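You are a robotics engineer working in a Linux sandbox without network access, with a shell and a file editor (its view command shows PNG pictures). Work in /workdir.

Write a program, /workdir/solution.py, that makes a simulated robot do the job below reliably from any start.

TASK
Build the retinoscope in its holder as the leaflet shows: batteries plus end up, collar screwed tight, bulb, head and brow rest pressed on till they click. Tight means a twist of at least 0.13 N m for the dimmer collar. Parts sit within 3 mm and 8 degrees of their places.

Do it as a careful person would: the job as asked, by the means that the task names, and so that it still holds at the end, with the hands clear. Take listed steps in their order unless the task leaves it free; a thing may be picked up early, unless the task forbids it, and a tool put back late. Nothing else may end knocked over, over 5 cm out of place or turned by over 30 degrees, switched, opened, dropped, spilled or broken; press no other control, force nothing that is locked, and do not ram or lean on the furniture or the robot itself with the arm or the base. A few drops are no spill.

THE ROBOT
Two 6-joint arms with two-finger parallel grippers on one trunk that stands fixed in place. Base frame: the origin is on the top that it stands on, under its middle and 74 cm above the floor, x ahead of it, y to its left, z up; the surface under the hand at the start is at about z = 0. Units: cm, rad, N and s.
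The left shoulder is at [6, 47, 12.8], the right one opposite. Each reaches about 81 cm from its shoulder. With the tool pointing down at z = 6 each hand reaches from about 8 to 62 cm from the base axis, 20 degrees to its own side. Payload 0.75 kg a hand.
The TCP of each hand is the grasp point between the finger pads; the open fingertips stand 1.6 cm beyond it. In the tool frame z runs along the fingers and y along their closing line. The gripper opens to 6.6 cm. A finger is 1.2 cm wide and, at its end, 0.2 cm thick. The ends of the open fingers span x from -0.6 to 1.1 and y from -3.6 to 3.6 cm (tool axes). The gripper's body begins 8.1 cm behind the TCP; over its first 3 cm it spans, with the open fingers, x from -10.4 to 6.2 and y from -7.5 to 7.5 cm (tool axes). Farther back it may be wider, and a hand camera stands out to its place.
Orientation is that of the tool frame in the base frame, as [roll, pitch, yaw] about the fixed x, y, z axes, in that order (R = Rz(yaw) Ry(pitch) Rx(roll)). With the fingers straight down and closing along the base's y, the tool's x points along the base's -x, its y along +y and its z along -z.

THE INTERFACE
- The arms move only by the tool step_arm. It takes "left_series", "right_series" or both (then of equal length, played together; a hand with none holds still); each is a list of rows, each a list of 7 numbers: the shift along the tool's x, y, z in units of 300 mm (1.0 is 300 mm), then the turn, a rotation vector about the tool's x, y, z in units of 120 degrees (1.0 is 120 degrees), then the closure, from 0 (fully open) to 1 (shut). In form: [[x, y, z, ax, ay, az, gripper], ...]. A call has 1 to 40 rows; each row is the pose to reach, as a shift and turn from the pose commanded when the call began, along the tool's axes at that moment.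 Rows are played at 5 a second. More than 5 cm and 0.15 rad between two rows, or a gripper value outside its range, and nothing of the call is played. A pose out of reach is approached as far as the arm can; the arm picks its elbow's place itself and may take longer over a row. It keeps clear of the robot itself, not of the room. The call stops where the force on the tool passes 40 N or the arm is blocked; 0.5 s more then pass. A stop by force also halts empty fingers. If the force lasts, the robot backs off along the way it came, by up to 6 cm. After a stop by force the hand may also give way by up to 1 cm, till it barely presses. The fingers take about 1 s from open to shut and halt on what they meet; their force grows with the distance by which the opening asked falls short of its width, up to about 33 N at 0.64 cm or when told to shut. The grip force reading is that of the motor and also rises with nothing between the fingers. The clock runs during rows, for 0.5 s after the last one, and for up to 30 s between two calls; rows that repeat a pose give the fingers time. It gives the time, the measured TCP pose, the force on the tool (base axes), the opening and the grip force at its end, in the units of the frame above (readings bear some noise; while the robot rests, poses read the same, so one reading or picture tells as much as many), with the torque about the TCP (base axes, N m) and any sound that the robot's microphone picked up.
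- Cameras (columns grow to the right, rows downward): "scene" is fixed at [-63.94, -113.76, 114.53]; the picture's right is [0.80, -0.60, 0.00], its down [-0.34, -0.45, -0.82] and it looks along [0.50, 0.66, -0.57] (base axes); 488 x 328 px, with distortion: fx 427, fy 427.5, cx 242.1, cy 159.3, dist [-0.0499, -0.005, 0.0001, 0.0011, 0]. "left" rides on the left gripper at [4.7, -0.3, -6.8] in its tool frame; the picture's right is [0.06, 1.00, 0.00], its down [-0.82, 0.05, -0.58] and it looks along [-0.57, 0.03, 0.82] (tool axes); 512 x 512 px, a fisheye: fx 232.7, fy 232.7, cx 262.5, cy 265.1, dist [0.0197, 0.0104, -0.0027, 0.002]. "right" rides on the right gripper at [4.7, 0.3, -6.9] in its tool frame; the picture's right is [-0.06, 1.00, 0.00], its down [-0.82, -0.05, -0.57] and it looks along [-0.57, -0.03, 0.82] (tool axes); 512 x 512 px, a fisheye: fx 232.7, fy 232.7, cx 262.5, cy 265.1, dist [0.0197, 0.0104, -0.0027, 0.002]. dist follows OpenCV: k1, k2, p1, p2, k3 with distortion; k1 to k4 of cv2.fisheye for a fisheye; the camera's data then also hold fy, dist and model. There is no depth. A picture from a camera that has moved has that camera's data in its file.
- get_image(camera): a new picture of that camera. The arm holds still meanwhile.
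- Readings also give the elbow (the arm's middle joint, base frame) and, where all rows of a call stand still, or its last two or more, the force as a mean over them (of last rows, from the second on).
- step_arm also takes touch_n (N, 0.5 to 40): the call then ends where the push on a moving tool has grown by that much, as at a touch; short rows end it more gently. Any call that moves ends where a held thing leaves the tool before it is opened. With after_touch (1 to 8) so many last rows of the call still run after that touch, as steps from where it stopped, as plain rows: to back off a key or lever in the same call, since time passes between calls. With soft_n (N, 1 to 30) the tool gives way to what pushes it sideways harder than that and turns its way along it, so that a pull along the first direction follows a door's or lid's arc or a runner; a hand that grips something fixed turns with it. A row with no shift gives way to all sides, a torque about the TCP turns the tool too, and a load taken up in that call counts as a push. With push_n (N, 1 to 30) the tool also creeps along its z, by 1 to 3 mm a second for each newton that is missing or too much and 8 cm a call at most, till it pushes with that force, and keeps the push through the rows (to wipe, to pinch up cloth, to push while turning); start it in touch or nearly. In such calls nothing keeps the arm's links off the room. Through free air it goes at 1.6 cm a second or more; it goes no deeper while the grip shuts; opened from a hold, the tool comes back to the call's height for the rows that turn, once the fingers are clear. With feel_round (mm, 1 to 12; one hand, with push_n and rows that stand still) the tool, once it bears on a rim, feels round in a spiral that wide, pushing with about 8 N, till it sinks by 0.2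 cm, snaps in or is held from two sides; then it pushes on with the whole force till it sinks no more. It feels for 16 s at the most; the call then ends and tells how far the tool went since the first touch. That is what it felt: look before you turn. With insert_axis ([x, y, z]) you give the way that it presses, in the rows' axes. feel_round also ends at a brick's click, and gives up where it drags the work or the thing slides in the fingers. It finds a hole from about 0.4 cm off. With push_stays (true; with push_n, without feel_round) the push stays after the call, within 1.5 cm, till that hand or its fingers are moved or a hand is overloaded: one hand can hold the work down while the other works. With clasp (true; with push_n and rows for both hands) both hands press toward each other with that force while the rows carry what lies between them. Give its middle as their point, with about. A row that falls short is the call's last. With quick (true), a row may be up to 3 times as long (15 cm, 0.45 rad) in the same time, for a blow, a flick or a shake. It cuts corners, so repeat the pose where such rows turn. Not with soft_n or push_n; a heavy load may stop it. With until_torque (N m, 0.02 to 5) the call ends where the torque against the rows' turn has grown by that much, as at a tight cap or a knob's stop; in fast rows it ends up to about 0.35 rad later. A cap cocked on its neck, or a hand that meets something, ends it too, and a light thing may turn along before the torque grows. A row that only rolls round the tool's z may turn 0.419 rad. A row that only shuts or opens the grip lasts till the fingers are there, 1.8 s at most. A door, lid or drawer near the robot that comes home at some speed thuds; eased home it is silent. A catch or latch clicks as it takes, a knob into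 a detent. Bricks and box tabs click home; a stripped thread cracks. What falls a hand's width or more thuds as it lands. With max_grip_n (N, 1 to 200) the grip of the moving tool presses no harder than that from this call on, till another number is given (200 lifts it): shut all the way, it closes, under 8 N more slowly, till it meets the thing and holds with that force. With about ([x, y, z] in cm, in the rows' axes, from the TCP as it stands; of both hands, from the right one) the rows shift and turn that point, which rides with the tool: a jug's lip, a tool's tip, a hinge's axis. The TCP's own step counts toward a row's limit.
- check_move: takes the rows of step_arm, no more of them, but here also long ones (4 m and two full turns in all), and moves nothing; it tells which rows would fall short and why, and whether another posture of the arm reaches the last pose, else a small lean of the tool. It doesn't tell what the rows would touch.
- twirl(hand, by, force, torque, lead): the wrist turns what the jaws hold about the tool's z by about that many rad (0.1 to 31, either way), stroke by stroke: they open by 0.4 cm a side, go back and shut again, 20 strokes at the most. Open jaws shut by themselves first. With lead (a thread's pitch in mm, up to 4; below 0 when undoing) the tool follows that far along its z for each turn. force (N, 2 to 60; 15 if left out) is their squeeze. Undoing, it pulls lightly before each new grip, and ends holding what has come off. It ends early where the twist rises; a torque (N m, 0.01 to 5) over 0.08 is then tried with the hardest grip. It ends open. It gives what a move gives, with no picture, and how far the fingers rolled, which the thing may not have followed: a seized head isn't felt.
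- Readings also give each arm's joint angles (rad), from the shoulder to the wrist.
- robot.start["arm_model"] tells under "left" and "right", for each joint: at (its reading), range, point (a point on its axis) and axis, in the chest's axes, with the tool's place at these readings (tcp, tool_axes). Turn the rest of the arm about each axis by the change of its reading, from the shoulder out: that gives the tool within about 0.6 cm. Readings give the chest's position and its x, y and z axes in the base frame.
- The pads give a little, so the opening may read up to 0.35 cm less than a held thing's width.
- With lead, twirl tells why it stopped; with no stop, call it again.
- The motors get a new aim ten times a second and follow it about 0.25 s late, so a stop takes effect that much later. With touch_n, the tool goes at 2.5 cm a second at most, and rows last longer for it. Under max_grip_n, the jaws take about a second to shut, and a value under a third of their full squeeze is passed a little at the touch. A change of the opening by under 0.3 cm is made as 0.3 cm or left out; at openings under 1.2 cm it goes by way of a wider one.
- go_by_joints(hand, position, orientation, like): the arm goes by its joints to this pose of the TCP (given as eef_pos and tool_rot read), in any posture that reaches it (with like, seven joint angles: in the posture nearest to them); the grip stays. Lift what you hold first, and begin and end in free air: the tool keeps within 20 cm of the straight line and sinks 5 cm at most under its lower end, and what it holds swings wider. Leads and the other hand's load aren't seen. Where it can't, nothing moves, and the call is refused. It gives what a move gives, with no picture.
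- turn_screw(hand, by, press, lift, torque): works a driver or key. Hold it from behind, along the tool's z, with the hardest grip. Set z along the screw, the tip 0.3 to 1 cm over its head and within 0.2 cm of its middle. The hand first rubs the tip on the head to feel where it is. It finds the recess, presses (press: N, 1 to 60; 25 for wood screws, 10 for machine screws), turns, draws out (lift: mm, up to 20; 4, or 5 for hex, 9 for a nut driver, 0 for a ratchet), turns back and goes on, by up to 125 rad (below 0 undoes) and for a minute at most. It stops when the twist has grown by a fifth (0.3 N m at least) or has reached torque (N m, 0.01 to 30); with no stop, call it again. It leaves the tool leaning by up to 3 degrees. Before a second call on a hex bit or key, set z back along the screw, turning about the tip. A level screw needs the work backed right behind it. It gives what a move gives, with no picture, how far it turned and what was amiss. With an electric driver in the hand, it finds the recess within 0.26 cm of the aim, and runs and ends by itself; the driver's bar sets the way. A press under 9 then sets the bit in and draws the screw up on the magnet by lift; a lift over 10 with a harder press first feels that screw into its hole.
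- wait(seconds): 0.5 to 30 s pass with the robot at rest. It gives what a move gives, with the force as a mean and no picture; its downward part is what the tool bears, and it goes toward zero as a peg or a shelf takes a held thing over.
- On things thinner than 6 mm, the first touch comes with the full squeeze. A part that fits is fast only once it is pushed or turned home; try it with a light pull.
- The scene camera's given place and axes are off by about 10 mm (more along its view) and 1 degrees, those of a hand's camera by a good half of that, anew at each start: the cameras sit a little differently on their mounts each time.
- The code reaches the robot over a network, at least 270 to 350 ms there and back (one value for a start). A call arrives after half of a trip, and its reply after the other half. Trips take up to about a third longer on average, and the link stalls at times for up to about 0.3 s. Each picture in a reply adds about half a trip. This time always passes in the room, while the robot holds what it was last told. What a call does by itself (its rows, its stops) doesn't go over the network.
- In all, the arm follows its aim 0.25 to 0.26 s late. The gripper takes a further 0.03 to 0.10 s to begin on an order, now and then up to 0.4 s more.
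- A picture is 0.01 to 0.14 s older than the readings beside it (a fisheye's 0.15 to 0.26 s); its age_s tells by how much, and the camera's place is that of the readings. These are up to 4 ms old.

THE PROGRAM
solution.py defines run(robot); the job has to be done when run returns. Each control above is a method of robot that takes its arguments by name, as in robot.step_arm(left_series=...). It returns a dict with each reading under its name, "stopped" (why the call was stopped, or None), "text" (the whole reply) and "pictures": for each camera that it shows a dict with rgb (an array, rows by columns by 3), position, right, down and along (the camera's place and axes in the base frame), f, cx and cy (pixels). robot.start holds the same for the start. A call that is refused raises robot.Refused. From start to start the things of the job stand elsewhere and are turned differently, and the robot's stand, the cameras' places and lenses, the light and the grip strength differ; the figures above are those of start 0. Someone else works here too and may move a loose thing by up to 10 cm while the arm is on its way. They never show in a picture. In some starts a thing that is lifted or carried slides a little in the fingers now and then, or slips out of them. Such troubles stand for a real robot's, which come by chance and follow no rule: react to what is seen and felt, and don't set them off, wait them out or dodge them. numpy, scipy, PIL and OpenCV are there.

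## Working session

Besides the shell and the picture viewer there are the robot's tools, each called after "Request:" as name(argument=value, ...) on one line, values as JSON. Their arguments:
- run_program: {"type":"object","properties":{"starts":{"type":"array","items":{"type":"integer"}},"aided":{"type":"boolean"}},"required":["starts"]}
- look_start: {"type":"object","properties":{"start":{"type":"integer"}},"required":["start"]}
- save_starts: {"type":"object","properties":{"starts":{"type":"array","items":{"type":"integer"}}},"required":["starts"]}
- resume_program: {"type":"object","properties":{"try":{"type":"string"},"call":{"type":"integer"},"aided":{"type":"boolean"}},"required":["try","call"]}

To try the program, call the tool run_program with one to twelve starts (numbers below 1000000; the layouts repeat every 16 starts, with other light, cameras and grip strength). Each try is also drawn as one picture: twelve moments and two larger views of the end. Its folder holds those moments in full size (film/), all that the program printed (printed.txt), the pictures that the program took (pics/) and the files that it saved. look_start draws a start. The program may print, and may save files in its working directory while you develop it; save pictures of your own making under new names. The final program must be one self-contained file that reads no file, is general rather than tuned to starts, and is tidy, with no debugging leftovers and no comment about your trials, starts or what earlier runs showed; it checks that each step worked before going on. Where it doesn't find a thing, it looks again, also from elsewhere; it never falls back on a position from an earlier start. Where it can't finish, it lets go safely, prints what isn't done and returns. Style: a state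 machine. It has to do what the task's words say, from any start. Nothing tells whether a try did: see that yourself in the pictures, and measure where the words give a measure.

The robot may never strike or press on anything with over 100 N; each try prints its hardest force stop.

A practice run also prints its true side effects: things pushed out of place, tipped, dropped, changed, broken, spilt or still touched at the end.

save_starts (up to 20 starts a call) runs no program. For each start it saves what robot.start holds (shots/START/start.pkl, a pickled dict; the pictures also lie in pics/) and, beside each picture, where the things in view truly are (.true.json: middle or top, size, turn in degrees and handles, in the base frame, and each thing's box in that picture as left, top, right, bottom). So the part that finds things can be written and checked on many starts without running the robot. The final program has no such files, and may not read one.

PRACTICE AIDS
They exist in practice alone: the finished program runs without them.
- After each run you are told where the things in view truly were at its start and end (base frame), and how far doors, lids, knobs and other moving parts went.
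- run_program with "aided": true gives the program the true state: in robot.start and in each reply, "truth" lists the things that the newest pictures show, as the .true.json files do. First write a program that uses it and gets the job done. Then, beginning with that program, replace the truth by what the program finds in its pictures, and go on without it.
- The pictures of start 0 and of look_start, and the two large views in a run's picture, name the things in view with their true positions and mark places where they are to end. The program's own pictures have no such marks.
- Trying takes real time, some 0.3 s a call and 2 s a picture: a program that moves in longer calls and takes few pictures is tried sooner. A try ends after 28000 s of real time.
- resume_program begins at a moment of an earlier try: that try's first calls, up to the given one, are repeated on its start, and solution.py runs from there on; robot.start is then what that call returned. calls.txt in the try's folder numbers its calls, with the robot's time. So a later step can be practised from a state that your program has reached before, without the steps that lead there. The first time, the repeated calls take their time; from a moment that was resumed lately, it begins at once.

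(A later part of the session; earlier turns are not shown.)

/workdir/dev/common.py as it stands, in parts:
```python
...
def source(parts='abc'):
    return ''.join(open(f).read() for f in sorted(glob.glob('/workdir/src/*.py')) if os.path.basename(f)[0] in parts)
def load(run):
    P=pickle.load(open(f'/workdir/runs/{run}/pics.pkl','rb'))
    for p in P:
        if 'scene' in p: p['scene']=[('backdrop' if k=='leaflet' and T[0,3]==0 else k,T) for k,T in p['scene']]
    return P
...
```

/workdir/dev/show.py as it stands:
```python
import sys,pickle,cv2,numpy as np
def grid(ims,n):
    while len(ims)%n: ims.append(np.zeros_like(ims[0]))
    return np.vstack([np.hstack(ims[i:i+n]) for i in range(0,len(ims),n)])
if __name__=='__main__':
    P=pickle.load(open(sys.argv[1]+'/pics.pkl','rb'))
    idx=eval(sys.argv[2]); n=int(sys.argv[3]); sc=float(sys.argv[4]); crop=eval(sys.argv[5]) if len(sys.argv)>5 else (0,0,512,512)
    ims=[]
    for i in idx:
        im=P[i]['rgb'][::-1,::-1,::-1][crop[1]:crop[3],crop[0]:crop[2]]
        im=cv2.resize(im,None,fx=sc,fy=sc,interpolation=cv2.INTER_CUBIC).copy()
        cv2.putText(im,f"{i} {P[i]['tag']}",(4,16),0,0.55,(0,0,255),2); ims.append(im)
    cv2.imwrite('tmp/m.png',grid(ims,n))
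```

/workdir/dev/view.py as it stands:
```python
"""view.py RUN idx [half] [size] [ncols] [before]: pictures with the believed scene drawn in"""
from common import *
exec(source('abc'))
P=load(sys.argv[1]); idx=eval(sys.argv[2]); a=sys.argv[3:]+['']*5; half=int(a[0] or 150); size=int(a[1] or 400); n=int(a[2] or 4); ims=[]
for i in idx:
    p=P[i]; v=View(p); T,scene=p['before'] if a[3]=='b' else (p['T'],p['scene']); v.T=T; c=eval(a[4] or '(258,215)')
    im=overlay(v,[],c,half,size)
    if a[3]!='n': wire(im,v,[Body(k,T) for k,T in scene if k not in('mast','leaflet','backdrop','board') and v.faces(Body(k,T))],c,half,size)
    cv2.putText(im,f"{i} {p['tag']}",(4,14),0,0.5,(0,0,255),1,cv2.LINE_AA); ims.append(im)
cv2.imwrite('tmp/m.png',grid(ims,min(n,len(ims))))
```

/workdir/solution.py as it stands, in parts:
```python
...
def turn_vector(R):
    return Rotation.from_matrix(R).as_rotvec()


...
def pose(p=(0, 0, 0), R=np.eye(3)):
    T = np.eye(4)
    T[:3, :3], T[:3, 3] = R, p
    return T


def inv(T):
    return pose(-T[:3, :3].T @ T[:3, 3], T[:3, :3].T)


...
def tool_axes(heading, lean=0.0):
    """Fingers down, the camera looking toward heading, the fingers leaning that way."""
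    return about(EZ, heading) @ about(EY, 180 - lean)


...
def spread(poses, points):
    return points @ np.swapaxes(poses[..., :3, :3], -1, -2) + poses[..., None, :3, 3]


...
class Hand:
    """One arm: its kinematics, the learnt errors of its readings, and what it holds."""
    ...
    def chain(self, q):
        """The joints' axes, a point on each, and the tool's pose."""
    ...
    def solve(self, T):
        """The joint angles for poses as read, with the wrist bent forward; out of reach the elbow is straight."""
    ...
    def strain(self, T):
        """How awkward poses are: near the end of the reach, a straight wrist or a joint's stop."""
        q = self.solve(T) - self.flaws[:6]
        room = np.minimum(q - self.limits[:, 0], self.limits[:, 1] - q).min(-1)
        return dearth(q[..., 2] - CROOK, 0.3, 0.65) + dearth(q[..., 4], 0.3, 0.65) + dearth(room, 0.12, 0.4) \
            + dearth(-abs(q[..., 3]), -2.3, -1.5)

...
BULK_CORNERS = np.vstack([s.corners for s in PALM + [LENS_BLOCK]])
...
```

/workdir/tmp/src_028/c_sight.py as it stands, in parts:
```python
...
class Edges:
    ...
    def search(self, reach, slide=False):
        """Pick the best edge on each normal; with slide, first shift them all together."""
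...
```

```bash
cd /workdir && export OMP_NUM_THREADS=1 && python3 dev/view.py 028_start11 "81,83,91,92" 70 320 4 b "(258,235)" && cp tmp/m.png tmp/m1.png && python3 dev/view.py 028_start11 "81,83,91,92" 70 320 4 a "(258,235)" && cp tmp/m.png tmp/m2.png && python3 dev/view.py 028_start11 "81,83,91,92" 70 320 4 n "(258,235)" && python3 -c "
import cv2,numpy as np
cv2.imwrite('tmp/m.png',np.vstack([cv2.imread('tmp/'+n+'.png') for n in ('m','m1','m2')]))"; cat src/c_sight.py
```

```text
# ---------------------------------------------------------------- sight

GAMMA = 2.2


def tones(rgb):
    logs = np.log(np.maximum(rgb, 0) + 12)
    return np.stack([np.log((rgb.mean(-1) + 12) / 162), logs[..., 0] - logs[..., 1], logs[..., 2] - logs[..., 1]], -1)


def match(tone, spans, slack):
    """From 0 to 1, how well tones lie within a paint's spans."""
    beyond = np.maximum(np.maximum(spans[..., 0] - tone, tone - spans[..., 1]), 0) / np.float32(slack)
    return np.exp(-0.5 * (beyond * beyond).sum(-1))


class View:
    """A picture of a hand's fisheye and the pose T of that camera."""

    def __init__(self, picture, hues=0):
        self.picture = picture
        self.f = np.array([picture['f'], picture['fy']], float)
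        self.c = np.array([picture['cx'], picture['cy']], float)
        self.k = np.array(picture['dist'], float)
        axes = Rotation.from_matrix(np.array([picture['right'], picture['down'], picture['along']]).T)
        self.read = pose(picture['position'], axes.as_matrix())
        self.T = self.read.copy()
        self.rgb = cv2.GaussianBlur(picture['rgb'].astype(np.float32) ** GAMMA, (0, 0), 0.7) ** (1 / GAMMA)
        self.angles = np.linspace(0, 1.7, 1000)
        self.radii = self.bend(self.angles)
        self.blockers = []
        self.balance(hues)

    def balance(self, earlier):
        """Scale the colours so that the table, whose hue is the commonest in this view and earlier ones, is a middle grey."""
        spots = np.mgrid[0:36:0.7, -36:36:0.7, 0:1].reshape(3, -1).T
        pixels = self.project(spots)
        colours = self.sample(self.rgb, np.vstack([self.c, pixels[self.inside(pixels)]])[None])[0]
        tone = tones(colours)
        lit = tone[:, 0] > -0.9
        self.hues = earlier + np.histogram2d(*tone[lit, 1:].T, 100, [(-0.505, 0.495)] * 2)[0]
        commonest = np.unravel_index(cv2.GaussianBlur(self.hues, (0, 0), 1.5).argmax(), self.hues.shape)
        plain = lit & (np.linalg.norm(tone[:, 1:] - (np.array(commonest) / 100 - 0.5), axis=1) < 0.05)
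        if plain.sum() > 30:
            self.rgb *= 150 / np.median(colours[plain], axis=0)
        else:
            self.rgb /= np.exp(np.array([commonest[0], 50, commonest[1]], np.float32) / 100 - 0.5)

    def bend(self, a):
        b = a * a
        return a * (1 + b * (self.k[0] + b * (self.k[1] + b * (self.k[2] + b * self.k[3]))))

    def lens(self, X):
        r = np.hypot(X[..., 0], X[..., 1]) + 1e-9
        return self.c + self.f * X[..., :2] * (self.bend(np.minimum(np.arctan2(r, X[..., 2]), 1.7)) / r)[..., None]

    def project(self, points):
        return self.lens((points - self.T[:3, 3]) @ self.T[:3, :3])

    def rays(self, pixels):
        m = (pixels - self.c) / self.f
        r = np.linalg.norm(m, axis=-1) + 1e-9
        a = np.interp(r, self.radii, self.angles)
        return np.concatenate([m * (np.sin(a) / r)[..., None], np.cos(a)[..., None]], -1) @ self.T[:3, :3].T

    @property
    def centre(self):
        return self.T[:3, 3]

    def faces(self, body):
        to = body.centre - self.centre
        return to @ self.T[:3, 2] > 0.4 * np.linalg.norm(to) - body.radius

    def inside(self, pixels, margin=6):
        size = np.array(self.rgb.shape[1::-1])
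        return ((pixels > margin) & (pixels < size - 1 - margin)).all(-1) & \
            (np.linalg.norm(pixels - size / 2, axis=-1) < 0.5 * size[0] - margin)

    def sample(self, image, pixels):
        grid = pixels.astype(np.float32).reshape(-1, pixels.shape[-2], 2)
        return cv2.remap(image, grid, None, cv2.INTER_LINEAR, borderMode=cv2.BORDER_REPLICATE).reshape(
            pixels.shape[:-1] + image.shape[2:])

    def cast(self, rays, bodies):
        """Depth, paint and the index of the body that each ray meets first."""
        eye = self.T[:3, 3]
        depth = eye[2] / np.maximum(-rays[:, 2], 1e-6)
        spot = eye + rays * depth[:, None]
        paint = np.where((spot[:, 0] > -4) & (spot[:, 0] < 55) & (abs(spot[:, 1]) < 38), PAINT['table'], PAINT['room'])
        owner = np.full(len(rays), -1)
        for i, body in enumerate(bodies):
            to = body.centre - eye
            near = np.flatnonzero((rays @ to) ** 2 > to @ to - body.radius ** 2)
            if len(near):
                local_eye, local = carry(inv(body.T), eye), rays[near] @ body.T[:3, :3]
                for solid in body.solids:
                    hit, t, colour = solid.cast(local_eye, local)
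                    front = t < depth[near[hit]] + 0.5 * (owner[near[hit]] < 0) * t
                    hit = near[hit[front]]
                    depth[hit], paint[hit], owner[hit] = t[front], colour[front], i
        return depth, paint, owner


class Edges:
    """The edges of one body that a view should show, and where it does show them."""

    def __init__(self, view, body, scene):
        self.view, self.body = view, body
        eye = view.T[:3, 3]
        local_eye = carry(inv(body.T), eye)
        picks = [(s, s.outline(local_eye) & s.exact) for s in body.solids]
        points, tangents, lengths = (np.concatenate([getattr(s, name)[keep] for s, keep in picks])
                                     for name in ('points', 'tangents', 'lengths'))
        pixels = view.project(carry(body.T, points))
        along = (view.project(carry(body.T, points + 0.01 * tangents)) - pixels) * 100
        normals = unit(along)[:, ::-1] * [1, -1]
        keep = view.inside(pixels)
        points, pixels, normals = points[keep], pixels[keep], normals[keep]
        weights = np.minimum(np.linalg.norm(along, axis=1) * lengths / 5, 1.5)[keep]
        rays = view.rays(pixels + np.array([0, -1.0, 1.0, -3.5, 3.5])[:, None, None] * normals)
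        depth, paint, owner = (a.reshape(5, -1) for a in view.cast(rays.reshape(-1, 3), scene))
        distance = np.linalg.norm(carry(body.T, points) - eye, axis=1)
        keep = (depth[0] > distance - 0.08) | (owner[0] < 0)
        keep &= (paint[1] != paint[2]) & (owner[1:3] == scene.index(body)).any(0)
        if body.kind != 'finger':
            keep &= ((paint != PAINT['hand']) | (depth > distance + 0.5) & ~DARK[paint[1:3]].all(0)).all(0)
        self.points, self.pixels, self.normals = points[keep], pixels[keep], normals[keep]
        self.paints, self.weights = paint[1:3, keep], weights[keep]
        self.own = owner[1:3, keep] == scene.index(body)
        self.found = self.trust = None

    def profiles(self, reach):
        """Offsets along the normals, and how well each looks like the edge that is wanted."""
        offsets = np.arange(-reach - 3, reach + 3.1, 0.5)
        line = self.pixels[:, None] + offsets[None, :, None] * self.normals[:, None]
        side = self.normals[:, None, ::-1] * [1.2, -1.2]
        colours = sum(self.view.sample(self.view.rgb, line + k * side) for k in (-1, 0, 1)) / 3
        light = (colours / 150) ** GAMMA
        slope = np.linalg.norm(light[:, 7:-5] - light[:, 5:-7], axis=-1)
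        contrast = np.linalg.norm(colours[:, 7:-5] - colours[:, 5:-7], axis=-1)
        tone, look = tones(colours), 1.0
        for paints, own, part in zip(self.paints, self.own, (tone[:, 1:-11], tone[:, 11:-1])):
            floor = np.where(own, 0.05, 0.3)[:, None]
            look = look * (floor + (1 - floor) * match(part, SPANS[paints][:, None], (0.3, 0.08, 0.09)))
        return offsets[6:-6], slope, look * contrast / (contrast + 12)

    def search(self, reach, slide=False):
        """Pick the best edge on each normal; with slide, first shift them all together."""
        if not len(self.points):
            self.found, self.trust = self.pixels, self.weights
            return
        offsets, slope, strength = self.profiles(reach)
        expected, spread = np.zeros(len(slope)), reach / 2
        if slide:
            shifts = np.mgrid[-reach:reach + 1, -reach:reach + 1].reshape(2, -1).T
            shifts = shifts[np.linalg.norm(shifts, axis=1) <= reach]
            index = np.round((shifts @ self.normals.T + reach) * 2).astype(int)
            total = strength[np.arange(len(slope)), index] @ self.weights
            total *= 1 - 0.15 * (np.linalg.norm(shifts, axis=1) / reach) ** 2
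            expected, spread = self.normals @ shifts[total.argmax()], max(2.0, reach / 4)
        peaks = (slope[:, 1:-1] >= slope[:, :-2]) & (slope[:, 1:-1] > slope[:, 2:])
        merit = peaks * strength[:, 1:-1] * np.exp(-0.5 * ((offsets[1:-1] - expected[:, None]) / spread) ** 2)
        rows, best = np.arange(len(slope)), merit.argmax(1) + 1
        a, b, c = slope[rows, best - 1], slope[rows, best], slope[rows, best + 1]
        offset = offsets[best] + 0.25 * np.clip((c - a) / np.maximum(2 * b - a - c, 1e-6), -1, 1)
        self.found = self.pixels + offset[:, None] * self.normals
        self.trust = strength[rows, best] * (merit.max(1) > 0)

    def misses(self):
        return ((self.view.project(carry(self.body.T, self.points)) - self.found) * self.normals).sum(1)

    def linearise(self):
        """The points, their misses in pixels, and how these grow with a shift of the points."""
        world = carry(self.body.T, self.points)
        pixels = self.view.project(world + 1e-3 * np.eye(4, 3)[:, None])
        misses = ((pixels - self.found) * self.normals).sum(-1)
        return world, misses[3], (misses[:3] - misses[3]).T * 1e3

    def agreement(self):
        """The amount of edge that was found in place, and the amount that was looked for."""
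        return (self.weights * self.trust * np.exp(-0.5 * (self.misses() / 0.9) ** 2)).sum(), self.weights.sum()


class Belief:
    """Unknowns that a fit may change, how uncertain they are, and how they move bodies and views."""

    def __init__(self, doubt):
        self.doubt, self.firmness = doubt, np.linalg.inv(doubt)
        self.moved, self.links = np.zeros(len(doubt)), {}

    def link(self, things, point, basis):
        """The unknowns shift these things and turn them about point, as basis tells."""
        self.links.update({thing: (np.array(point, float), basis) for thing in things})
        return self

    def step(self, d):
        for thing, (point, basis) in self.links.items():
            motion = basis @ d
            thing.T = shifted(turned(thing.T, turn(motion[3:]), point), motion[:3])
            point += motion[:3]
        self.moved += d


def loose(things, shift, tilt, point=None):
    """The belief that these things may be off as one, by about so many cm and degrees."""
    spread = np.r_[np.broadcast_to(shift, 3), np.radians(np.broadcast_to(tilt, 3))]
    return Belief(np.diag(spread ** 2)).link(things, things[0].centre if point is None else point, np.eye(6))


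def fit(views, bodies, scene, beliefs, reaches=(8, 4, 2)):
    """Change the beliefs till the bodies' edges lie on those in the views."""
    ends = np.cumsum([len(b.moved) for b in beliefs])
    slots = [slice(end - len(b.moved), end) for end, b in zip(ends, beliefs)]
    pairs = []
    for view in views:
        for body in bodies + view.blockers:
            links = [(s, sign, *b.links[thing]) for s, b in zip(slots, beliefs) for thing, sign in ((body, 1), (view, -1))
                     if thing in b.links and not (body in b.links and view in b.links and b.links[body][1] is b.links[view][1])]
            if links and view.faces(body):
                pairs.append((view, body, links))
    for reach in reaches:
        groups = [(Edges(view, body, scene + view.blockers), links) for view, body, links in pairs]
        groups = [(g, links) for g, links in groups if len(g.points) > 2]
        for g, _ in groups:
            g.search(reach, slide=reach > 4)
        for tolerance in (reach, reach / 2, max(reach / 4, 0.7), max(reach / 5, 0.5)):
            H, pull = np.zeros((ends[-1], ends[-1])), np.zeros(ends[-1])
            for s, b in zip(slots, beliefs):
                H[s, s], pull[s] = b.firmness, b.firmness @ b.moved
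            for g, links in groups:
                world, miss, slope = g.linearise()
                w = g.weights * g.trust / (1 + (miss / tolerance) ** 2) / (1 + tolerance ** 2 / 4)
                terms = [(s, sign * np.c_[slope, cross(world - point, slope)] @ basis) for s, sign, point, basis in links]
                for s, J in terms:
                    pull[s] += J.T @ (w * miss)
                    for s2, J2 in terms:
                        H[s, s2] += J.T @ (w[:, None] * J2)
            doubt = np.linalg.inv(H)
            for s, b in zip(slots, beliefs):
                b.step(-doubt[s] @ pull)
                b.doubt = doubt[s, s]
    return [g for g, _ in groups]


def promise(view, body, scene, reach=3):
    """How much of the body's outline the view shows near its place, less a share of what it does not show."""
    edges = Edges(view, body, scene + view.blockers)
    if not len(edges.points):
        return 0.0
    offsets, _, strength = edges.profiles(reach)
    return ((strength * np.exp(-0.5 * (offsets / reach) ** 2)).max(1) - 0.2) @ edges.weights


def support(groups):
    """The amount of edge that a fit found in place, and its share of what was looked for."""
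    found, wanted = np.sum([g.agreement() for g in groups] + [(0, 1e-6)], axis=0)
    return found, found / wanted


def fingers_at(T, width):
    return [Body('finger', T @ pose([0, side * width / 2, 0]), solids) for side, solids in FINGERS.items()]


def find_mount(pictures, widths, nominal):
    """Where a hand's camera truly sits in its tool frame, from the outlines of the fingertips."""
    aloft, views, tries = pose([500, 0, 100]), [View(p) for p in pictures], []
    for x, y, z in np.vstack([np.zeros(3), block((-0.7, 0.7), (-0.3, 0.3), (-0.8, 0.8))]):
        for view, width in zip(views, widths):
            view.T, view.blockers = aloft @ shifted(nominal, [x, y, z]), fingers_at(aloft, width)
        groups = fit(views, [], [], [loose(views, 0.7, 0.45)], (24, 12, 6, 4, 3, 2))
        tries.append((support(groups)[0], inv(aloft) @ views[0].T))
    return max(tries, key=lambda t: t[0])[1]
```

View /workdir/tmp/m.png

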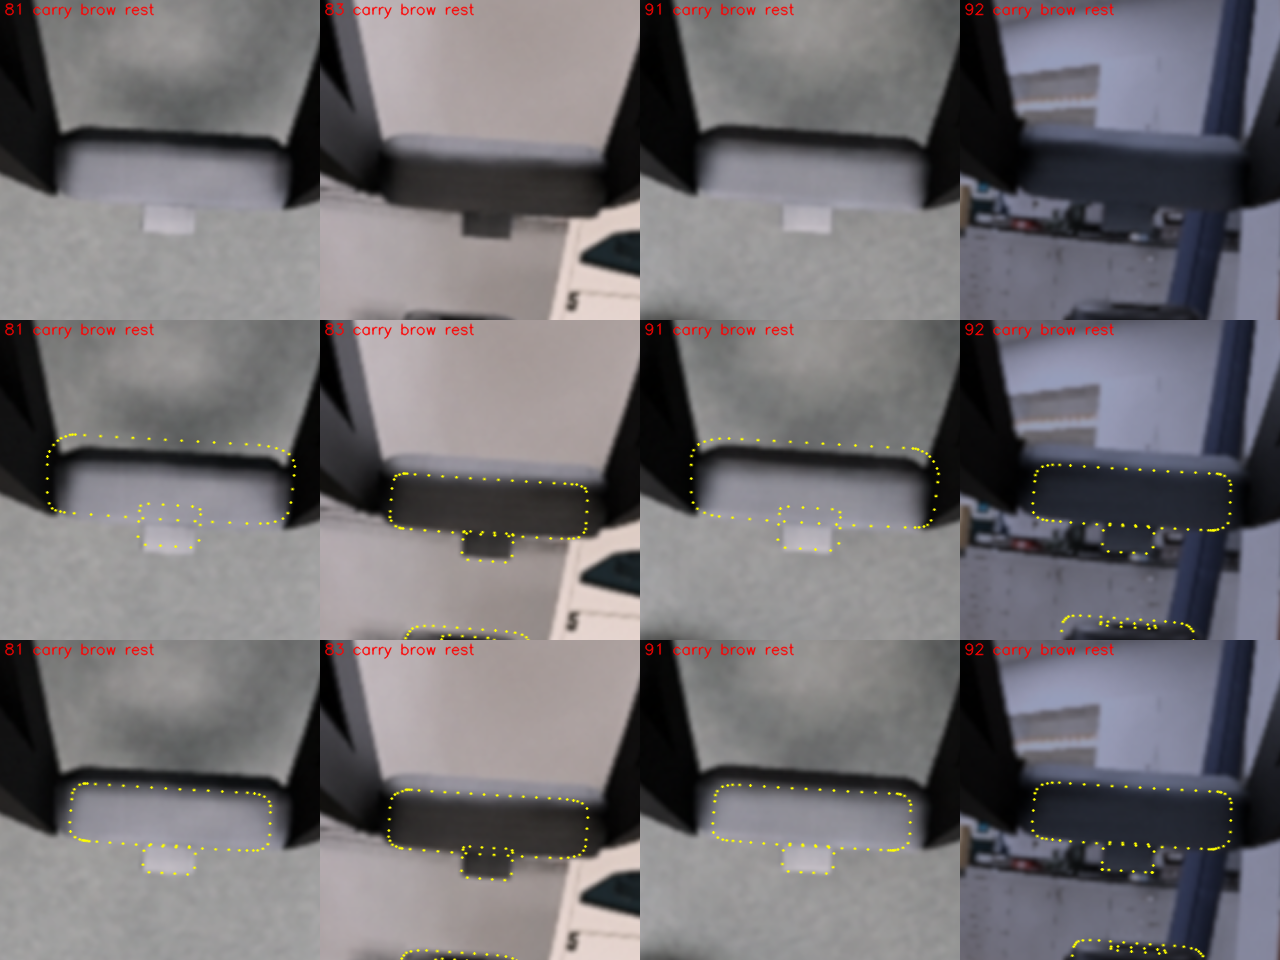

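```bash
cd /workdir && f=runs/028_start7/printed.txt; n=$(grep -n "== locate bulb" $f | head -1 | cut -d: -f1); sed -n "$n,+42p" $f | cut -c1-170; echo ......; n=$(grep -n "== locate brow" $f | head -1 | cut -d: -f1); sed -n "$n,+75p" $f | grep -v "head \[" | cut -c1-170
```

```text
== locate bulb t685 call 281
  #46 l arm 0.07/0.3 marks [0.59 0.36] w6.56
  #47 l arm 0.09/0.2 marks [0.45 0.38] w6.56
  found 0.46 0.45 bulb [14.9 -11.6 1.4] y-138 t90 /y43 t90 err [-0.08 0.03 0.01]
== pick bulb t698 call 286
  leg l -48/35->153/-54 w1.2 c4.1 final tight
  #48 l arm 0.09/0.2 marks [0.44 0.42] w1.79
     refit 0.03/0.3 0.50 bulb [14.9 -11.6 1.4] y-137 t90 /y43 t90 err [-0.08 -0.00 0.01]
     approach [-0.07 0.09 0.11] 0.2
     glide [-0.38 -0.07 0.04] 0.4 F[-1 12 5]
== carry bulb t740 call 303
  #49 l arm 0.04/0.2 marks [0.42 0.00] w1.05
     mv 1.03/7.0 sup 9 0.39 bulb [15.5 -12.4 5.0] y-136 t83 /y-141 t90 err [0.41 -0.40 -0.47]
  leg l -47/35->138/-47 w1.2 c1.6 final
  #50 l arm 0.16/0.3 marks [0.54 0.34] w1.05
     mv 0.18/0.5 sup 4 0.20 bulb [22.0 7.8 17.5] y53 t0 /y134 t8 err [0.35 -0.19 -0.72]
     mv 0.10/0.5 sup 9 0.43 collar [22.0 7.4 12.6] y38 t1 /y119 t0 err [0.06 -0.08 0.02]
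     height 15.85 rise 0.00
== insert bulb t748 call 306
     approach [0.08 0.04 0.13] 0.1
     glide [0.08 -0.09 -0.04] 0.3 F[-1 -1 5]
  #51 l arm 0.14/0.2 marks [0.55 0.35] w1.05
     mv 0.14/0.2 sup 4 0.21 bulb [22.1 7.5 14.9] y52 t0 /y134 t7 err [0.33 -0.25 -0.78]
     mv 0.14/0.7 sup 6 0.34 collar [22.0 7.4 12.6] y38 t1 /y119 t0 err [0.08 -0.12 0.01]
     height 13.31 rise -0.00
     bear [22.11 7.35 13.35] F[1 -1 10] M[-0.14 -0.16 -0.23] w1.05
     bear [22.08 7.36 13.35] F[2 -2 17] M[-0.27 0.01 -0.11] w1.05
     bear [22.04 7.46 13.27] F[2 -5 21] M[-0.33 -0.28 -0.34] w1.05
     bear [21.93 7.60 13.06] F[1 -6 27] M[0.01 -0.45 0.20] w1.05
      ~776 {'max_grip_n': 200} heard: thud
== check bulb t779 call 322
  #52 l arm 0.17/0.2 marks [0.55 0.34] w6.56
  #53 l arm 0.03/0.1 marks [0.51 0.38] w6.56
  mounted 0.04 z14.00 aside 0.04 bulb [21.9 7.5 15.7] y52 t1 /y39 t90 err [-6.55 6.83 15.09]
!! SETBACK bulb: not seen on the instrument
== search bulb t794 call 327
  #54 l arm 0.03/0.1 marks [0.62 0.46] w6.56
  #55 l arm 0.14/0.1 marks [0.56 0.40] w6.56
  #56 l arm 0.05/0.0 marks [0.55 0.34] w6.56
  #57 r arm 0.10/0.0 marks [0.65 0.51] w6.58
  #58 r arm 0.12/0.1 marks [0.64 0.43] w6.58
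  #59 r arm 0.18/0.1 marks [0.62 0.54] w6.58
  #60 r arm 0.05/0.2 marks [0.60 0.00] w6.58
......
== locate brow rest t1283 call 536
  #94 l arm 0.11/0.2 marks [0.61 0.00] w6.56
  #95 l arm 0.09/0.1 marks [0.50 0.36] w6.56
  found 0.47 0.60 brow rest [13.2 -15.9 1.5] y-72 t90 /y-73 t90 err [-0.02 0.07 0.03]
== pick brow rest t1296 call 540
  leg r -162/0->179/0 w4.4 c0.9 stage t89 [29 -3]
  #96 r arm 0.14/0.0 marks [0.68 0.00] w5.70
     refit 0.03/0.9 0.42 brow rest [13.3 -15.9 1.5] y-73 t90 /y-73 t90 err [0.00 0.08 0.03]
     approach [0.02 -0.04 0.09] 0.2
     glide [0.04 0.06 -0.02] 0.1 F[0 0 4]
== carry brow rest t1338 call 553
  #97 r arm 0.17/0.1 marks [0.66 0.00] w4.13
     mv 0.07/2.6 sup 29 0.59 brow rest [13.3 -16.0 5.7] y-74 t88 /y-74 t90 err [0.01 0.07 -0.03]
  #98 r arm 0.15/0.1 marks [0.55 0.58] w4.13
     mv 0.13/0.4 sup 23 0.47 brow rest [27.5 -2.9 3.7] y-89 t86 /y-90 t89 err [-0.06 -0.04 -0.18]
     height 3.64 rise 0.00
== set_down brow rest t1343 call 556
     approach [-0.09 -0.08 -0.05] 0.4
     glide [-0.02 0.16 0.04] 0.2 F[-1 -1 3]
== locate brow rest t1361 call 566
  #99 l arm 0.06/0.2 marks [0.58 0.36] w6.56
  #100 l arm 0.05/0.2 marks [0.63 0.44] w6.56
  found 0.41 0.38 brow rest [28.2 -2.9 0.7] y90 t90 /y-90 t90 err [-0.08 -0.08 0.03]
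== pick brow rest t1387 call 572
  leg r -179/-45->113/45 w4.4 c3.1 final
  #101 r arm 0.07/0.0 marks [0.44 0.53] w5.63
     refit 0.09/0.3 0.40 brow rest [28.1 -2.8 0.7] y90 t90 /y-90 t90 err [-0.11 0.01 0.03]
     approach [-0.12 -0.04 -0.12] 0.2
     glide [0.07 -0.21 -0.04] 0.5 F[-2 -9 3]
== carry brow rest t1453 call 600
  #102 r arm 0.05/0.1 marks [0.34 0.59] w4.13
     mv 0.07/1.1 sup 15 0.32 brow rest [28.3 -3.0 4.7] y90 t91 /y-90 t90 err [0.02 -0.01 -0.08]
  #103 r arm 0.20/0.1 marks [0.00 0.49] w4.13
     mv 0.12/1.2 sup 25 0.53 brow rest [21.9 7.6 23.9] y23 t3 /y-157 t0 err [-0.03 0.10 -0.05]
     height 23.16 rise -0.13
== insert brow rest t1462 call 603
     approach [-0.06 -0.04 -0.16] 0.5
     glide [-0.05 0.12 0.45] 0.6 F[3 5 7]
     wiggle [-0.08 0.25 20.54] F12 w4.28
     wiggle [-0.03 0.01 20.55] F9 w4.28
     wiggle [-0.03 0.04 20.54] F12 w4.28
     wiggle [-0.07 0.01 20.55] F10 w4.28
     wiggle [0.14 -0.08 20.55] F10 w4.28
     wiggle [-0.12 0.02 20.55] F11 w4.28
     wiggle [-0.01 -0.03 20.52] F12 w4.28
     wiggle [0.11 0.03 20.54] F11 w4.28
  #104 r arm 0.21/0.1 marks [0.00 0.46] w4.28
     mv 0.16/2.5 sup 19 0.47 brow rest [22.0 7.3 21.4] y22 t2 /y-157 t2 err [-0.02 0.12 -0.00]
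     height 20.61 rise -0.13
== check brow rest t1517 call 627
  #105 l arm 0.12/0.1 marks [0.51 0.47] w6.56
  #106 l arm 0.02/0.1 marks [0.46 0.44] w6.56
  mounted 0.48 z20.37 aside 0.16 brow rest [22.1 7.6 21.3] y22 t2 /y-156 t0 err [0.16 0.05 -0.07]
== press brow rest t1532 call 632
  #107 l arm 0.07/0.1 marks [0.62 0.55] w1.70
     mv 0.05/0.2 sup 13 0.36 brow rest [22.0 7.5 21.3] y22 t0 /y-156 t0 err [0.04 0.00 -0.12]
     height 20.37 rise -0.02
     approach [0.06 -0.05 -0.33] 0.6
     glide [0.05 -0.03 0.40] 0.9 F[5 -12 11]
     bear [22.03 7.55 22.23] F[4 -9 15] M[0.31 0.13 0.00] w1.72
     bear [22.00 7.58 22.23] F[0 0 13] M[-0.03 -0.06 -0.04] w1.72
     bear [21.94 7.60 22.20] F[2 -3 22] M[0.17 0.15 -0.06] w1.72
      ~1572  heard: snap
     bear [21.94 7.57 22.12] F[-1 3 24] M[0.15 0.18 -0.04] w1.72
== check brow rest t1579 call 659
  #108 l arm 0.11/0.1 marks [0.51 0.45] w6.60
  #109 l arm 0.03/0.1 marks [0.46 0.45] w6.60
  mounted 0.48 z20.24 aside 0.14 brow rest [22.1 7.6 21.2] y22 t3 /y-156 t0 err [0.13 0.06 -0.10]
The retinoscope is built.
END t1599
                                                                                                                                                                          
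```

```bash
cd /workdir && f=runs/028_start9/printed.txt; n=$(grep -n "== locate head" $f | head -1 | cut -d: -f1); sed -n "$n,+50p" $f | cut -c1-170; grep -n -B12 -A6 "stop" $f | grep -v "roll\|until_torque" | grep -B8 -A5 -i "force" | cut -c1-220 | head -40
```

```text
== locate head t921 call 388
  #60 r arm 0.18/0.1 marks [0.57 0.63] w6.60
  #61 r arm 0.07/0.0 marks [0.52 0.51] w6.60
  found 0.50 0.59 head [10.2 -20.0 2.0] y-177 t92 /y-176 t92 err [-0.10 0.01 0.04]
== pick head t940 call 393
  leg l -87/37->140/-54 w3.0 c2.7 final
  #62 l arm 0.06/0.2 marks [0.40 0.00] w4.28
     refit 0.05/0.9 0.31 head [10.2 -20.0 2.0] y-176 t92 /y-176 t92 err [-0.12 -0.03 0.04]
     approach [-0.07 0.03 0.01] 0.3
     glide [0.04 -0.05 -0.11] 0.3 F[-1 18 3]
== carry head t970 call 406
  #63 l arm 0.07/0.1 marks [0.43 0.00] w2.89
     mv 1.70/41.5 sup 22 0.32 head [10.4 -19.3 4.0] y-176 t50 /y-176 t91 err [-0.15 0.63 -1.58]
  leg l -86/36->140/-13 w3.0 c0.2 final
  #64 l arm 0.09/0.2 marks [0.47 0.55] w2.89
     mv 1.40/27.5 sup 20 0.30 head [18.9 13.5 20.9] y50 t27 /y52 t41 err [0.43 -0.33 -1.55]
     mv 0.03/0.1 sup 3 0.61 sleeve [19.8 12.6 14.0] y50 t0 /y-40 t0 err [-0.01 0.03 0.02]
     height 17.91 rise -0.00
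  leg l 140/-13->140/-40 w3.0 c1.2 final
  #65 l arm 0.05/0.2 marks [0.49 0.40] w2.89
     mv 0.09/0.8 sup 20 0.29 head [19.8 12.7 21.7] y50 t1 /y53 t14 err [0.92 -0.60 -1.05]
     mv 0.00/0.0 sup 0 0.01 sleeve [19.8 12.6 14.0] y50 t0 /y-40 t0 err [0.00 -0.00 0.02]
     height 18.33 rise 0.00
== insert head t983 call 411
     approach [0.03 0.05 -0.17] 0.3
     glide [0.03 0.12 0.06] 0.2 F[-1 -1 5]
     glide [0.04 -0.01 0.10] 0.2 F[-0 -1 5]
     wiggle [0.10 -0.43 14.53] F10 w2.89
     glide [0.05 -0.02 0.52] 1.1 F[-1 -3 15]
  #66 l arm 0.05/0.1 marks [0.53 0.39] w2.89
     mv 0.09/0.8 sup 18 0.27 head [19.9 12.1 18.0] y49 t1 /y52 t11 err [0.87 -0.65 -1.00]
     mv 0.01/0.0 sup 0 0.01 sleeve [19.8 12.6 14.0] y50 t0 /y-39 t1 err [-0.01 0.21 0.02]
     height 14.57 rise -0.00
      ~1008 {'max_grip_n': 200} heard: thud, thud
== check head t1011 call 425
  #67 l arm 0.10/0.1 marks [0.46 0.39] w6.60
  #68 l arm 0.03/0.1 marks [0.47 0.34] w6.60
  mounted 0.07 z14.25 aside 0.13 head [19.8 12.5 17.7] y49 t1 /y14 t90 err [-15.45 9.31 16.26]
!! SETBACK head: not seen on the instrument
== search head t1028 call 430
  #69 l arm 0.04/0.1 marks [0.66 0.41] w6.60
  #70 l arm 0.04/0.2 marks [0.52 0.39] w6.60
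  #71 l arm 0.08/0.1 marks [0.54 0.41] w6.60
  #72 r arm 0.06/0.0 marks [0.64 0.46] w6.60
  #73 r arm 0.10/0.1 marks [0.65 0.51] w6.60
  #74 r arm 0.13/0.1 marks [0.63 0.53] w6.60
  #75 r arm 0.06/0.1 marks [0.61 0.57] w6.60
  #76 r arm 0.07/0.1 marks [0.60 0.00] w6.60
  parts head [35.1 3.1 1.5] t89 0.45 | brow rest [19.7 -25.9 0.9] t179 0.44 |
== locate head t1066 call 447
  #77 r arm 0.03/0.0 marks [0.00 0.28] w6.60
97-  #33 r arm 0.07/0.2 marks [0.55 0.64] w6.60
98-  found 0.33 0.42 collar [3.3 -20.9 2.1] y125 t19 /y-176 t20 err [-0.19 0.04 0.17]
99-== pick collar t396 call 164
100-  leg r -177/0->74/20 w3.8 c1.1 final
101-  #34 r arm 0.15/0.1 marks [0.69 0.00] w5.10
102-     refit 0.01/1.3 0.23 collar [3.3 -20.8 2.1] y124 t20 /y-176 t20 err [-0.19 0.06 0.17]
103-     approach [0.00 -0.03 0.07] 0.2
104-     glide [0.03 0.01 0.50] 0.2 F[0 -3 28]
105:      ~419 {'max_grip_n': 200} stop 1 (right hand): the force on the tool passed its limit at 54 N (the readings are from after the stop)
106-!! SETBACK collar: not held as it should be
107-== recover collar t419 call 174
108-== set_down collar t432 call 178
109-     approach [0.04 0.06 0.14] 0.1
110-     glide [-0.05 0.01 0.03] 0.1 F[-0 -1 6]
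```

```bash
cd /workdir
cat > exp/e30.py <<'E'

import pickle
def run(robot):
    rng=np.random.default_rng(int(abs(robot.start['right_eef_pos'][0]*1000+robot.start['right_eef_pos'][1]*77)))
    hands=[Hand(robot,'left'),Hand(robot,'right')]; out=[]
    for n in range(500):
        h=hands[n%5>0]; s=1 if h.name=='left' else -1
        while True:
            near=rng.random()<0.8
            p=[rng.uniform(-4,24),s*rng.uniform(17,38),rng.uniform(0.3,1)**2*28] if near else [rng.uniform(0,34),rng.uniform(-25,25),rng.uniform(0.3,1)**2*34]
            T=pose(p,tool_axes(rng.uniform(0,360),rng.uniform(-55,55)))
            if np.isfinite(h.strain(T)) and spread(T,BULK_CORNERS)[:,2].min()>0: break
        q=h.solve(T); q0=h.solve(h.reading); path=[q0+(q-q0)*(1-(1-k/30)**1.6) for k in range(1,31)]
        rows=[]
        for a in path:
            D=inv(h.reading)@h.chain(a)[2]; rows.append(np.r_[D[:3,3]/30,turn_vector(D[:3,:3])/np.radians(120),0].tolist())
        try: t=robot.check_move(**{h.name+'_series':rows})['text']
        except robot.Refused as e: t='REFUSED '+str(e)
        out.append((h.name,np.array(path),t.split('truth')[0][:500]))
    pickle.dump(out,open('cm.pkl','wb'))
E
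cat src/[a-e]*.py exp/e30.py > solution.py && python3 -c "import solution"
```

```text
(no output)
```

Request:
run_program(starts=[2,3,5], aided=true)

```text
start 2: the program ran to its end; ended at 179 s after 500 calls; force stops 0; side effects: none; picture: runs/029_start2/film.png
truly, at the start (base frame, cm): handle holder middle [20.8, 8.4, 1.7], turned 75.0 degrees; retinoscope handle middle [19.8, -10.2, 6.2], turned -93.0 degrees; battery middle [7.7, -15.1, 3.3], turned 25.0 degrees; battery middle [13.3, -21.9, 3.3], turned -53.0 degrees; focusing sleeve middle [14.0, -12.2, 2.3], turned 133.0 degrees; dimmer collar middle [19.5, -16.2, 2.3], turned -93.0 degrees; retinoscope bulb middle [7.8, -9.6, 2.5], turned -93.0 degrees; retinoscope head middle [19.6, -24.4, 2.0], turned 108.0 degrees; brow rest middle [6.7, -23.5, 1.5], turned -1.0 degrees; orange t-shirt middle [30.2, 48.7, 2.8], its own corners (two of the hem, then the upper outer ends) [[23.9, 50.5, 0.2], [26.7, 41.8, 0.2], [29.8, 39.1, 0.1], [25.8, 56.9, 0.1]], the middle of its top edge [40.1, 46.6, 0.2], 20% lying open
truly, at the end (base frame, cm): handle holder middle [20.8, 8.4, 1.7], turned 75.0 degrees; retinoscope handle middle [19.8, -10.2, 6.2], turned -93.0 degrees; battery middle [7.7, -15.1, 3.3], turned 25.0 degrees; battery middle [13.3, -21.9, 3.3], turned -53.0 degrees; focusing sleeve middle [14.0, -12.2, 2.3], turned 133.0 degrees; dimmer collar middle [19.5, -16.2, 2.3], turned -93.0 degrees; retinoscope bulb middle [7.8, -9.6, 2.5], turned -93.0 degrees; retinoscope head middle [19.6, -24.4, 2.0], turned 108.0 degrees; brow rest middle [6.7, -23.5, 1.5], turned -1.0 degrees; orange t-shirt middle [30.2, 48.7, 2.8], its own corners (two of the hem, then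 the upper outer ends) [[23.9, 50.5, 0.2], [26.7, 41.8, 0.2], [29.8, 39.1, 0.1], [25.8, 56.9, 0.1]], the middle of its top edge [40.1, 46.6, 0.2], 20% lying open

start 3: the program ran to its end; ended at 172 s after 500 calls; force stops 0; side effects: none; picture: runs/029_start3/film.png
truly, at the start (base frame, cm): handle holder middle [15.2, 1.3, 1.7], turned -160.0 degrees; retinoscope handle middle [18.5, -13.0, 6.2], turned -90.0 degrees; battery middle [5.6, -19.3, 3.3], turned 145.0 degrees; battery middle [12.6, -25.1, 3.3], turned -50.0 degrees; focusing sleeve middle [12.5, -19.1, 2.3], turned 90.0 degrees; dimmer collar middle [18.5, -19.0, 2.3], turned -90.0 degrees; retinoscope bulb middle [10.6, -15.7, 1.4], turned -134.0 degrees; retinoscope head middle [18.6, -25.0, 4.2], turned -90.0 degrees; brow rest middle [6.6, -24.6, 1.8], turned -90.0 degrees; retinoscope leaflet middle [54.1, -5.3, 13.3], turned -86.0 degrees; retinoscope board middle [12.5, -19.1, 1.4], turned -90.0 degrees
truly, at the end (base frame, cm): handle holder middle [15.2, 1.3, 1.7], turned -160.0 degrees; retinoscope handle middle [18.5, -13.0, 6.2], turned -90.0 degrees; battery middle [5.6, -19.3, 3.3], turned 145.0 degrees; battery middle [12.6, -25.1, 3.3], turned -50.0 degrees; focusing sleeve middle [12.5, -19.1, 2.3], turned 90.0 degrees; dimmer collar middle [18.5, -19.0, 2.3], turned -90.0 degrees; retinoscope bulb middle [10.6, -15.7, 1.4], turned -134.0 degrees; retinoscope head middle [18.6, -25.0, 4.2], turned -90.0 degrees; brow rest middle [6.6, -24.6, 1.8], turned -90.0 degrees; retinoscope leaflet middle [54.1, -5.3, 13.3], turned -86.0 degrees; retinoscope board middle [12.5, -19.1, 1.4], turned -90.0 degrees

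start 5: the program ran to its end; ended at 174 s after 500 calls; force stops 0; side effects: none; picture: runs/029_start5/film.png
truly, at the start (base frame, cm): handle holder middle [19.0, 6.8, 1.7], turned 119.0 degrees; retinoscope handle middle [20.2, -8.7, 6.2], turned -90.0 degrees; battery middle [14.2, -14.7, 3.3], turned -90.0 degrees; battery middle [7.5, -13.9, 3.3], turned 73.0 degrees; focusing sleeve middle [14.2, -8.7, 2.3], turned -90.0 degrees; dimmer collar middle [20.2, -14.7, 2.3], turned -90.0 degrees; retinoscope bulb middle [9.4, -9.8, 1.4], turned 105.0 degrees; retinoscope head middle [3.8, -21.9, 1.8], turned -48.0 degrees; brow rest middle [14.5, -21.3, 1.7], turned 13.0 degrees; retinoscope leaflet middle [52.2, -3.5, 13.3], turned -108.0 degrees; retinoscope board middle [14.2, -14.7, 1.4], turned -90.0 degrees
truly, at the end (base frame, cm): handle holder middle [19.0, 6.8, 1.7], turned 119.0 degrees; retinoscope handle middle [20.2, -8.7, 6.2], turned -90.0 degrees; battery middle [14.2, -14.7, 3.3], turned -90.0 degrees; battery middle [7.5, -13.9, 3.3], turned 73.0 degrees; focusing sleeve middle [14.2, -8.7, 2.3], turned -90.0 degrees; dimmer collar middle [20.2, -14.7, 2.3], turned -90.0 degrees; retinoscope bulb middle [9.4, -9.8, 1.4], turned 105.0 degrees; retinoscope head middle [3.8, -21.9, 1.8], turned -48.0 degrees; brow rest middle [14.5, -21.3, 1.7], turned 13.0 degrees; retinoscope leaflet middle [52.2, -3.5, 13.3], turned -108.0 degrees; retinoscope board middle [14.2, -14.7, 1.4], turned -90.0 degrees
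```

```bash
cd /workdir && cat dev/common.py | head -40; python3 - <<'E'
import pickle,collections,re
D=[d for s in (2,3,5) for d in pickle.load(open(f'runs/029_start{s}/cm.pkl','rb'))]
c=collections.Counter(re.sub(r'[-\d.]+','#',d[2])[:150] for d in D)
for k,v in c.most_common(14): print(v,k)
print([d[2] for d in D if 'body' in d[2]][:3])
E
```

```text
import glob,pickle,sys,time,os
sys.path.insert(0,'/workdir/dev')
from show import grid
def source(parts='abc'):
    return ''.join(open(f).read() for f in sorted(glob.glob('/workdir/src/*.py')) if os.path.basename(f)[0] in parts)
def load(run):
    P=pickle.load(open(f'/workdir/runs/{run}/pics.pkl','rb'))
    for p in P:
        if 'scene' in p: p['scene']=[('backdrop' if k=='leaflet' and T[0,3]==0 else k,T) for k,T in p['scene']]
    return P
def tru(p,name,k=0): return [o for o in p['truth'] if name in o['name']][k]
def overlay(view,groups,centre=None,half=256,size=512,rgb=None,found=False):
    import numpy as np,cv2
    c=np.array([255.5,255.5]) if centre is None else np.array(centre); s=size/(2*half)
    M=np.array([[-s,0,s*c[0]+size/2],[0,-s,s*c[1]+size/2]])
    im=cv2.warpAffine(np.clip(view.rgb,0,255).astype(np.uint8)[:,:,::-1].copy(),M,(size,size),flags=cv2.INTER_CUBIC)
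    for g in groups:
        if g.view is view:
            X=g.points@g.body.T[:3,:3].T+g.body.T[:3,3]
            for i,p in enumerate(view.project(X)):
                q=M@np.r_[p,1]; t=1 if g.trust is None else g.trust[i]
                cv2.circle(im,(int(q[0]*16),int(q[1]*16)),20,(0,255,0) if t>0.3 else (0,0,255),-1,cv2.LINE_AA,4)
    return im
def wire(im,view,bodies,centre=None,half=256,size=512,col=(0,255,255)):
    import numpy as np,cv2
    c=np.array([255.5,255.5]) if centre is None else np.array(centre); s=size/(2*half)
    M=np.array([[-s,0,s*c[0]+size/2],[0,-s,s*c[1]+size/2]])
    for b in bodies:
        eye=(view.T[:3,3]-b.T[:3,3])@b.T[:3,:3]
        for so in b.solids:
            for p in view.project(so.points[so.outline(eye)]@b.T[:3,:3].T+b.T[:3,3]):
                q=M@np.r_[p,1]; cv2.circle(im,(int(q[0]*16),int(q[1]*16)),12,col,-1,cv2.LINE_AA,4)
    return im
1037 every row is in reach
25 right hand would fall short: row #, #, #, #, #, #, #, #, #, #, # (row #: joint # at its end (# is at the shoulder); short by # cm and # rad; another p
23 right hand would fall short: row #, #, #, #, #, #, #, #, # (row #: joint # at its end (# is at the shoulder); short by # cm and # rad; another posture
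19 right hand would fall short: row #, #, #, #, #, #, #, #, #, #, #, # (row #: joint # at its end (# is at the shoulder); short by # cm and # rad; anothe
18 right hand would fall short: row #, #, #, #, #, #, #, #, #, #, #, #, #, # (row #: joint # at its end (# is at the shoulder); short by # cm and # rad; 
18 right hand would fall short: row #, #, #, #, #, #, #, #, #, #, #, #, # (row #: joint # at its end (# is at the shoulder); short by # cm and # rad; ano
16 right hand would fall short: row #, #, #, #, #, #, #, # (row #: joint # at its end (# is at the shoulder); short by # cm and # rad; another posture of
14 right hand would fall short: row #, #, #, # (row #: the arm would meet the robot's body; short by # cm and # rad; no clear posture reaches the last po
13 right hand would fall short: row #, #, #, #, #, #, # (row #: the arm would meet the robot's body; short by # cm and # rad; no clear posture reaches th
13 right hand would fall short: row #, #, #, # (row #: joint # at its end (# is at the shoulder); short by # cm and # rad; another posture of the arm rea
12 right hand would fall short: row #, #, #, #, #, #, #, #, #, #, #, #, #, #, # (row #: joint # at its end (# is at the shoulder); short by # cm and # ra
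12 right hand would fall short: row #, #, #, #, # (row #: joint # at its end (# is at the shoulder); short by # cm and # rad; another posture of the arm 
12 right hand would fall short: row #, #, #, #, #, # (row #: joint # at its end (# is at the shoulder); short by # cm and # rad; another posture of the a
11 right hand would fall short: row #, #, #, #, #, #, # (row #: joint # at its end (# is at the shoulder); short by # cm and # rad; another posture of th
["left hand would fall short: row 25, 26, 27, 28, 29, 30 (row 25: the arm would meet the robot's body; short by 0.9 cm and 0.017 rad; no clear posture reaches the last pose from here)", "left hand would fall short: row 28, 29, 30 (row 28: the arm would meet the robot's body; short by 0.5 cm and 0.035 rad; no clear posture reaches the last pose from here; it does with the tool turned by [0.209, 0.471, -0.07] rad about the base axes)", "right hand would fall short: row 22, 23, 24, 25, 26, 27, 28, 29, 30 (row 22: the arm would meet the robot's body; short by 1.1 cm and 0.035 rad; no clear posture reaches the last pose from here)"]
```

```bash
cd /workdir && cat > dev/cm.py <<'E'
from common import *
exec(source('abcde'))
import re,collections
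np.set_printoptions(precision=2,suppress=True,linewidth=200)
class R: start=pickle.load(open('shots/2/start.pkl','rb'))
H={n:Hand(R,n) for n in ('left','right')}
D=[d for s in (2,3,5) for d in pickle.load(open(f'runs/029_start{s}/cm.pkl','rb'))]
def first(t):
    m=re.search(r'\(row (\d+): ([^;]*);',t); return (int(m.group(1))-1,m.group(2)) if m else (None,None)
if __name__=='__main__':
    print(H['right'].limits.T)
    c=collections.defaultdict(list)
    for n,path,t in D:
        k,why=first(t)
        if k is not None: c[n,why].append(path[k])
    for k,v in c.items(): print(k,len(v)); print(np.array(v[:6]))
    print([t for n,p,t in D if 'at its end' in t][:2])
E
python3 dev/cm.py;  f=runs/028_start15/printed.txt; grep -B14 -A6 "did not get to its place" $f | cut -c1-220
```

```text
[[-3.05 -1.82  0.03 -3.05 -1.83 -3.05]
 [ 3.05  1.22  3.11  3.05  2.2   3.05]]
('left', "the arm would meet the robot's body") 32
[[-1.72  0.18  2.2   1.76  0.5  -2.12]
 [-0.84 -0.65  2.67 -0.13  1.07  1.19]
 [-1.8  -0.06  2.49  0.38  1.39 -2.2 ]
 [-1.66  0.28  1.26 -0.01  0.99  0.02]
 [-2.24 -0.58  2.61 -0.02  1.14 -0.74]
 [-0.97 -0.73  2.75 -0.35  1.06  1.27]]
('right', 'joint 6 at its end (1 is at the shoulder)') 229
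[[ 1.3  -0.23  2.4   0.37  1.17 -2.07]
 [ 1.73 -0.58  2.04 -0.16  1.7  -1.45]
 [ 1.23 -0.3   2.15  0.14  1.72 -2.01]
 [ 2.26 -0.68  2.29 -0.29  1.76 -0.93]
 [ 1.77 -0.39  2.54 -0.83  1.11 -0.99]
 [ 1.45 -0.16  2.17 -0.02  1.12 -1.74]]
('right', "the arm would meet the robot's body") 106
[[ 1.41 -0.21  2.56 -0.33  1.22  2.38]
 [ 0.6  -0.36  2.84  1.84  0.36  0.93]
 [ 1.56  0.7   1.21 -0.16  1.67  2.74]
 [ 1.63  0.19  1.84 -0.25  1.09 -1.48]
 [ 1.68 -0.44  2.82 -0.88  0.93 -0.89]
 [ 1.7  -0.61  2.57 -0.23  1.34 -0.76]]
('left', 'joint 6 at its end (1 is at the shoulder)') 55
[[-1.39  0.59  1.19  0.27  1.18  1.78]
 [-1.35 -0.37  1.98  0.06  1.4   1.94]
 [ 1.78 -0.42  2.5   0.49  1.47 -1.55]
 [-1.78 -0.31  2.53  0.76  0.91  0.89]
 [-1.36 -0.3   2.49  0.42  0.82  1.6 ]
 [-1.62 -0.48  2.07 -0.07  1.58  1.55]]
('right', 'joint 5 at its end (1 is at the shoulder)') 3
[[ 1.04  0.84  1.03  0.72  1.83 -2.12]
 [ 1.89  0.03  1.42 -0.85  1.87 -1.47]
 [ 1.4   0.27  1.06  0.53  1.87 -1.61]]
('right', 'the arm would meet the other arm') 36
[[ 1.15  0.11  1.59 -0.47  0.87 -1.81]
 [ 0.96  0.49  1.43  0.43  0.77 -0.68]
 [ 1.06  0.13  1.36 -0.29  1.26  0.54]
 [ 0.94  0.19  1.4  -0.16  1.11 -1.15]
 [ 0.96  0.57  0.9   0.04  1.65  1.72]
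 [ 1.28  0.12  1.54 -0.61  1.22  0.99]]
('right', 'the arm is stretched') 1
[[ 1.46  0.33  1.41 -0.75  0.97 -1.5 ]]
('right', 'joint 4 at its end (1 is at the shoulder)') 1
[[ 1.12 -0.17  2.54 -1.72  0.68 -0.61]]
['right hand would fall short: row 24, 25, 26, 27, 28, 29, 30 (row 24: joint 6 at its end (1 is at the shoulder); short by 0.4 cm and 1.379 rad; another posture of the arm reaches the last pose)', 'right hand would fall short: row 29, 30 (row 29: joint 6 at its end (1 is at the shoulder); short by 0.3 cm and 1.658 rad; another posture of the arm reaches the last pose)']
  #16 r arm 0.10/0.3 marks [0.59 0.51] w6.60
  #17 r arm 0.08/0.2 marks [0.46 0.38] w6.60
  found 0.52 0.64 battery [5.1 -13.0 3.3] y153 t0 /y-146 t0 err [0.19 -0.13 0.03]
== pick battery t165 call 68
  leg l 63/-10->42/-9 w2.6 c0.3 final
  #18 l arm 0.09/0.1 marks [0.57 0.49] w3.88
     refit 0.03/0.1 0.43 battery [5.1 -12.9 3.3] y153 t0 /y-146 t0 err [0.21 -0.12 0.02]
     approach [-0.05 0.01 0.20] 0.1
     glide [0.04 0.09 0.19] 0.3 F[0 9 2]
== carry battery t194 call 81
  #19 l arm 0.07/0.1 marks [0.52 0.44] w2.57
     mv 0.46/14.6 sup 2 0.07 battery [5.3 -12.6 7.3] y153 t14 /y-93 t90 err [4.23 -0.41 6.00]
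  leg l 63/-9->42/-24 w2.7 c0.5 final
      ~197  stop 1 (left hand): the held thing left the tool
!! SETBACK battery: the left hand did not get to its place
== recover battery t197 call 83
== search battery t205 call 87
  #20 l arm 0.03/0.0 marks [0.66 0.41] w6.54
  #21 l arm 0.05/0.1 marks [0.58 0.40] w6.54
  #22 l arm 0.06/0.1 marks [0.57 0.44] w6.54
  #23 r arm 0.07/0.1 marks [0.56 0.46] w6.60
```

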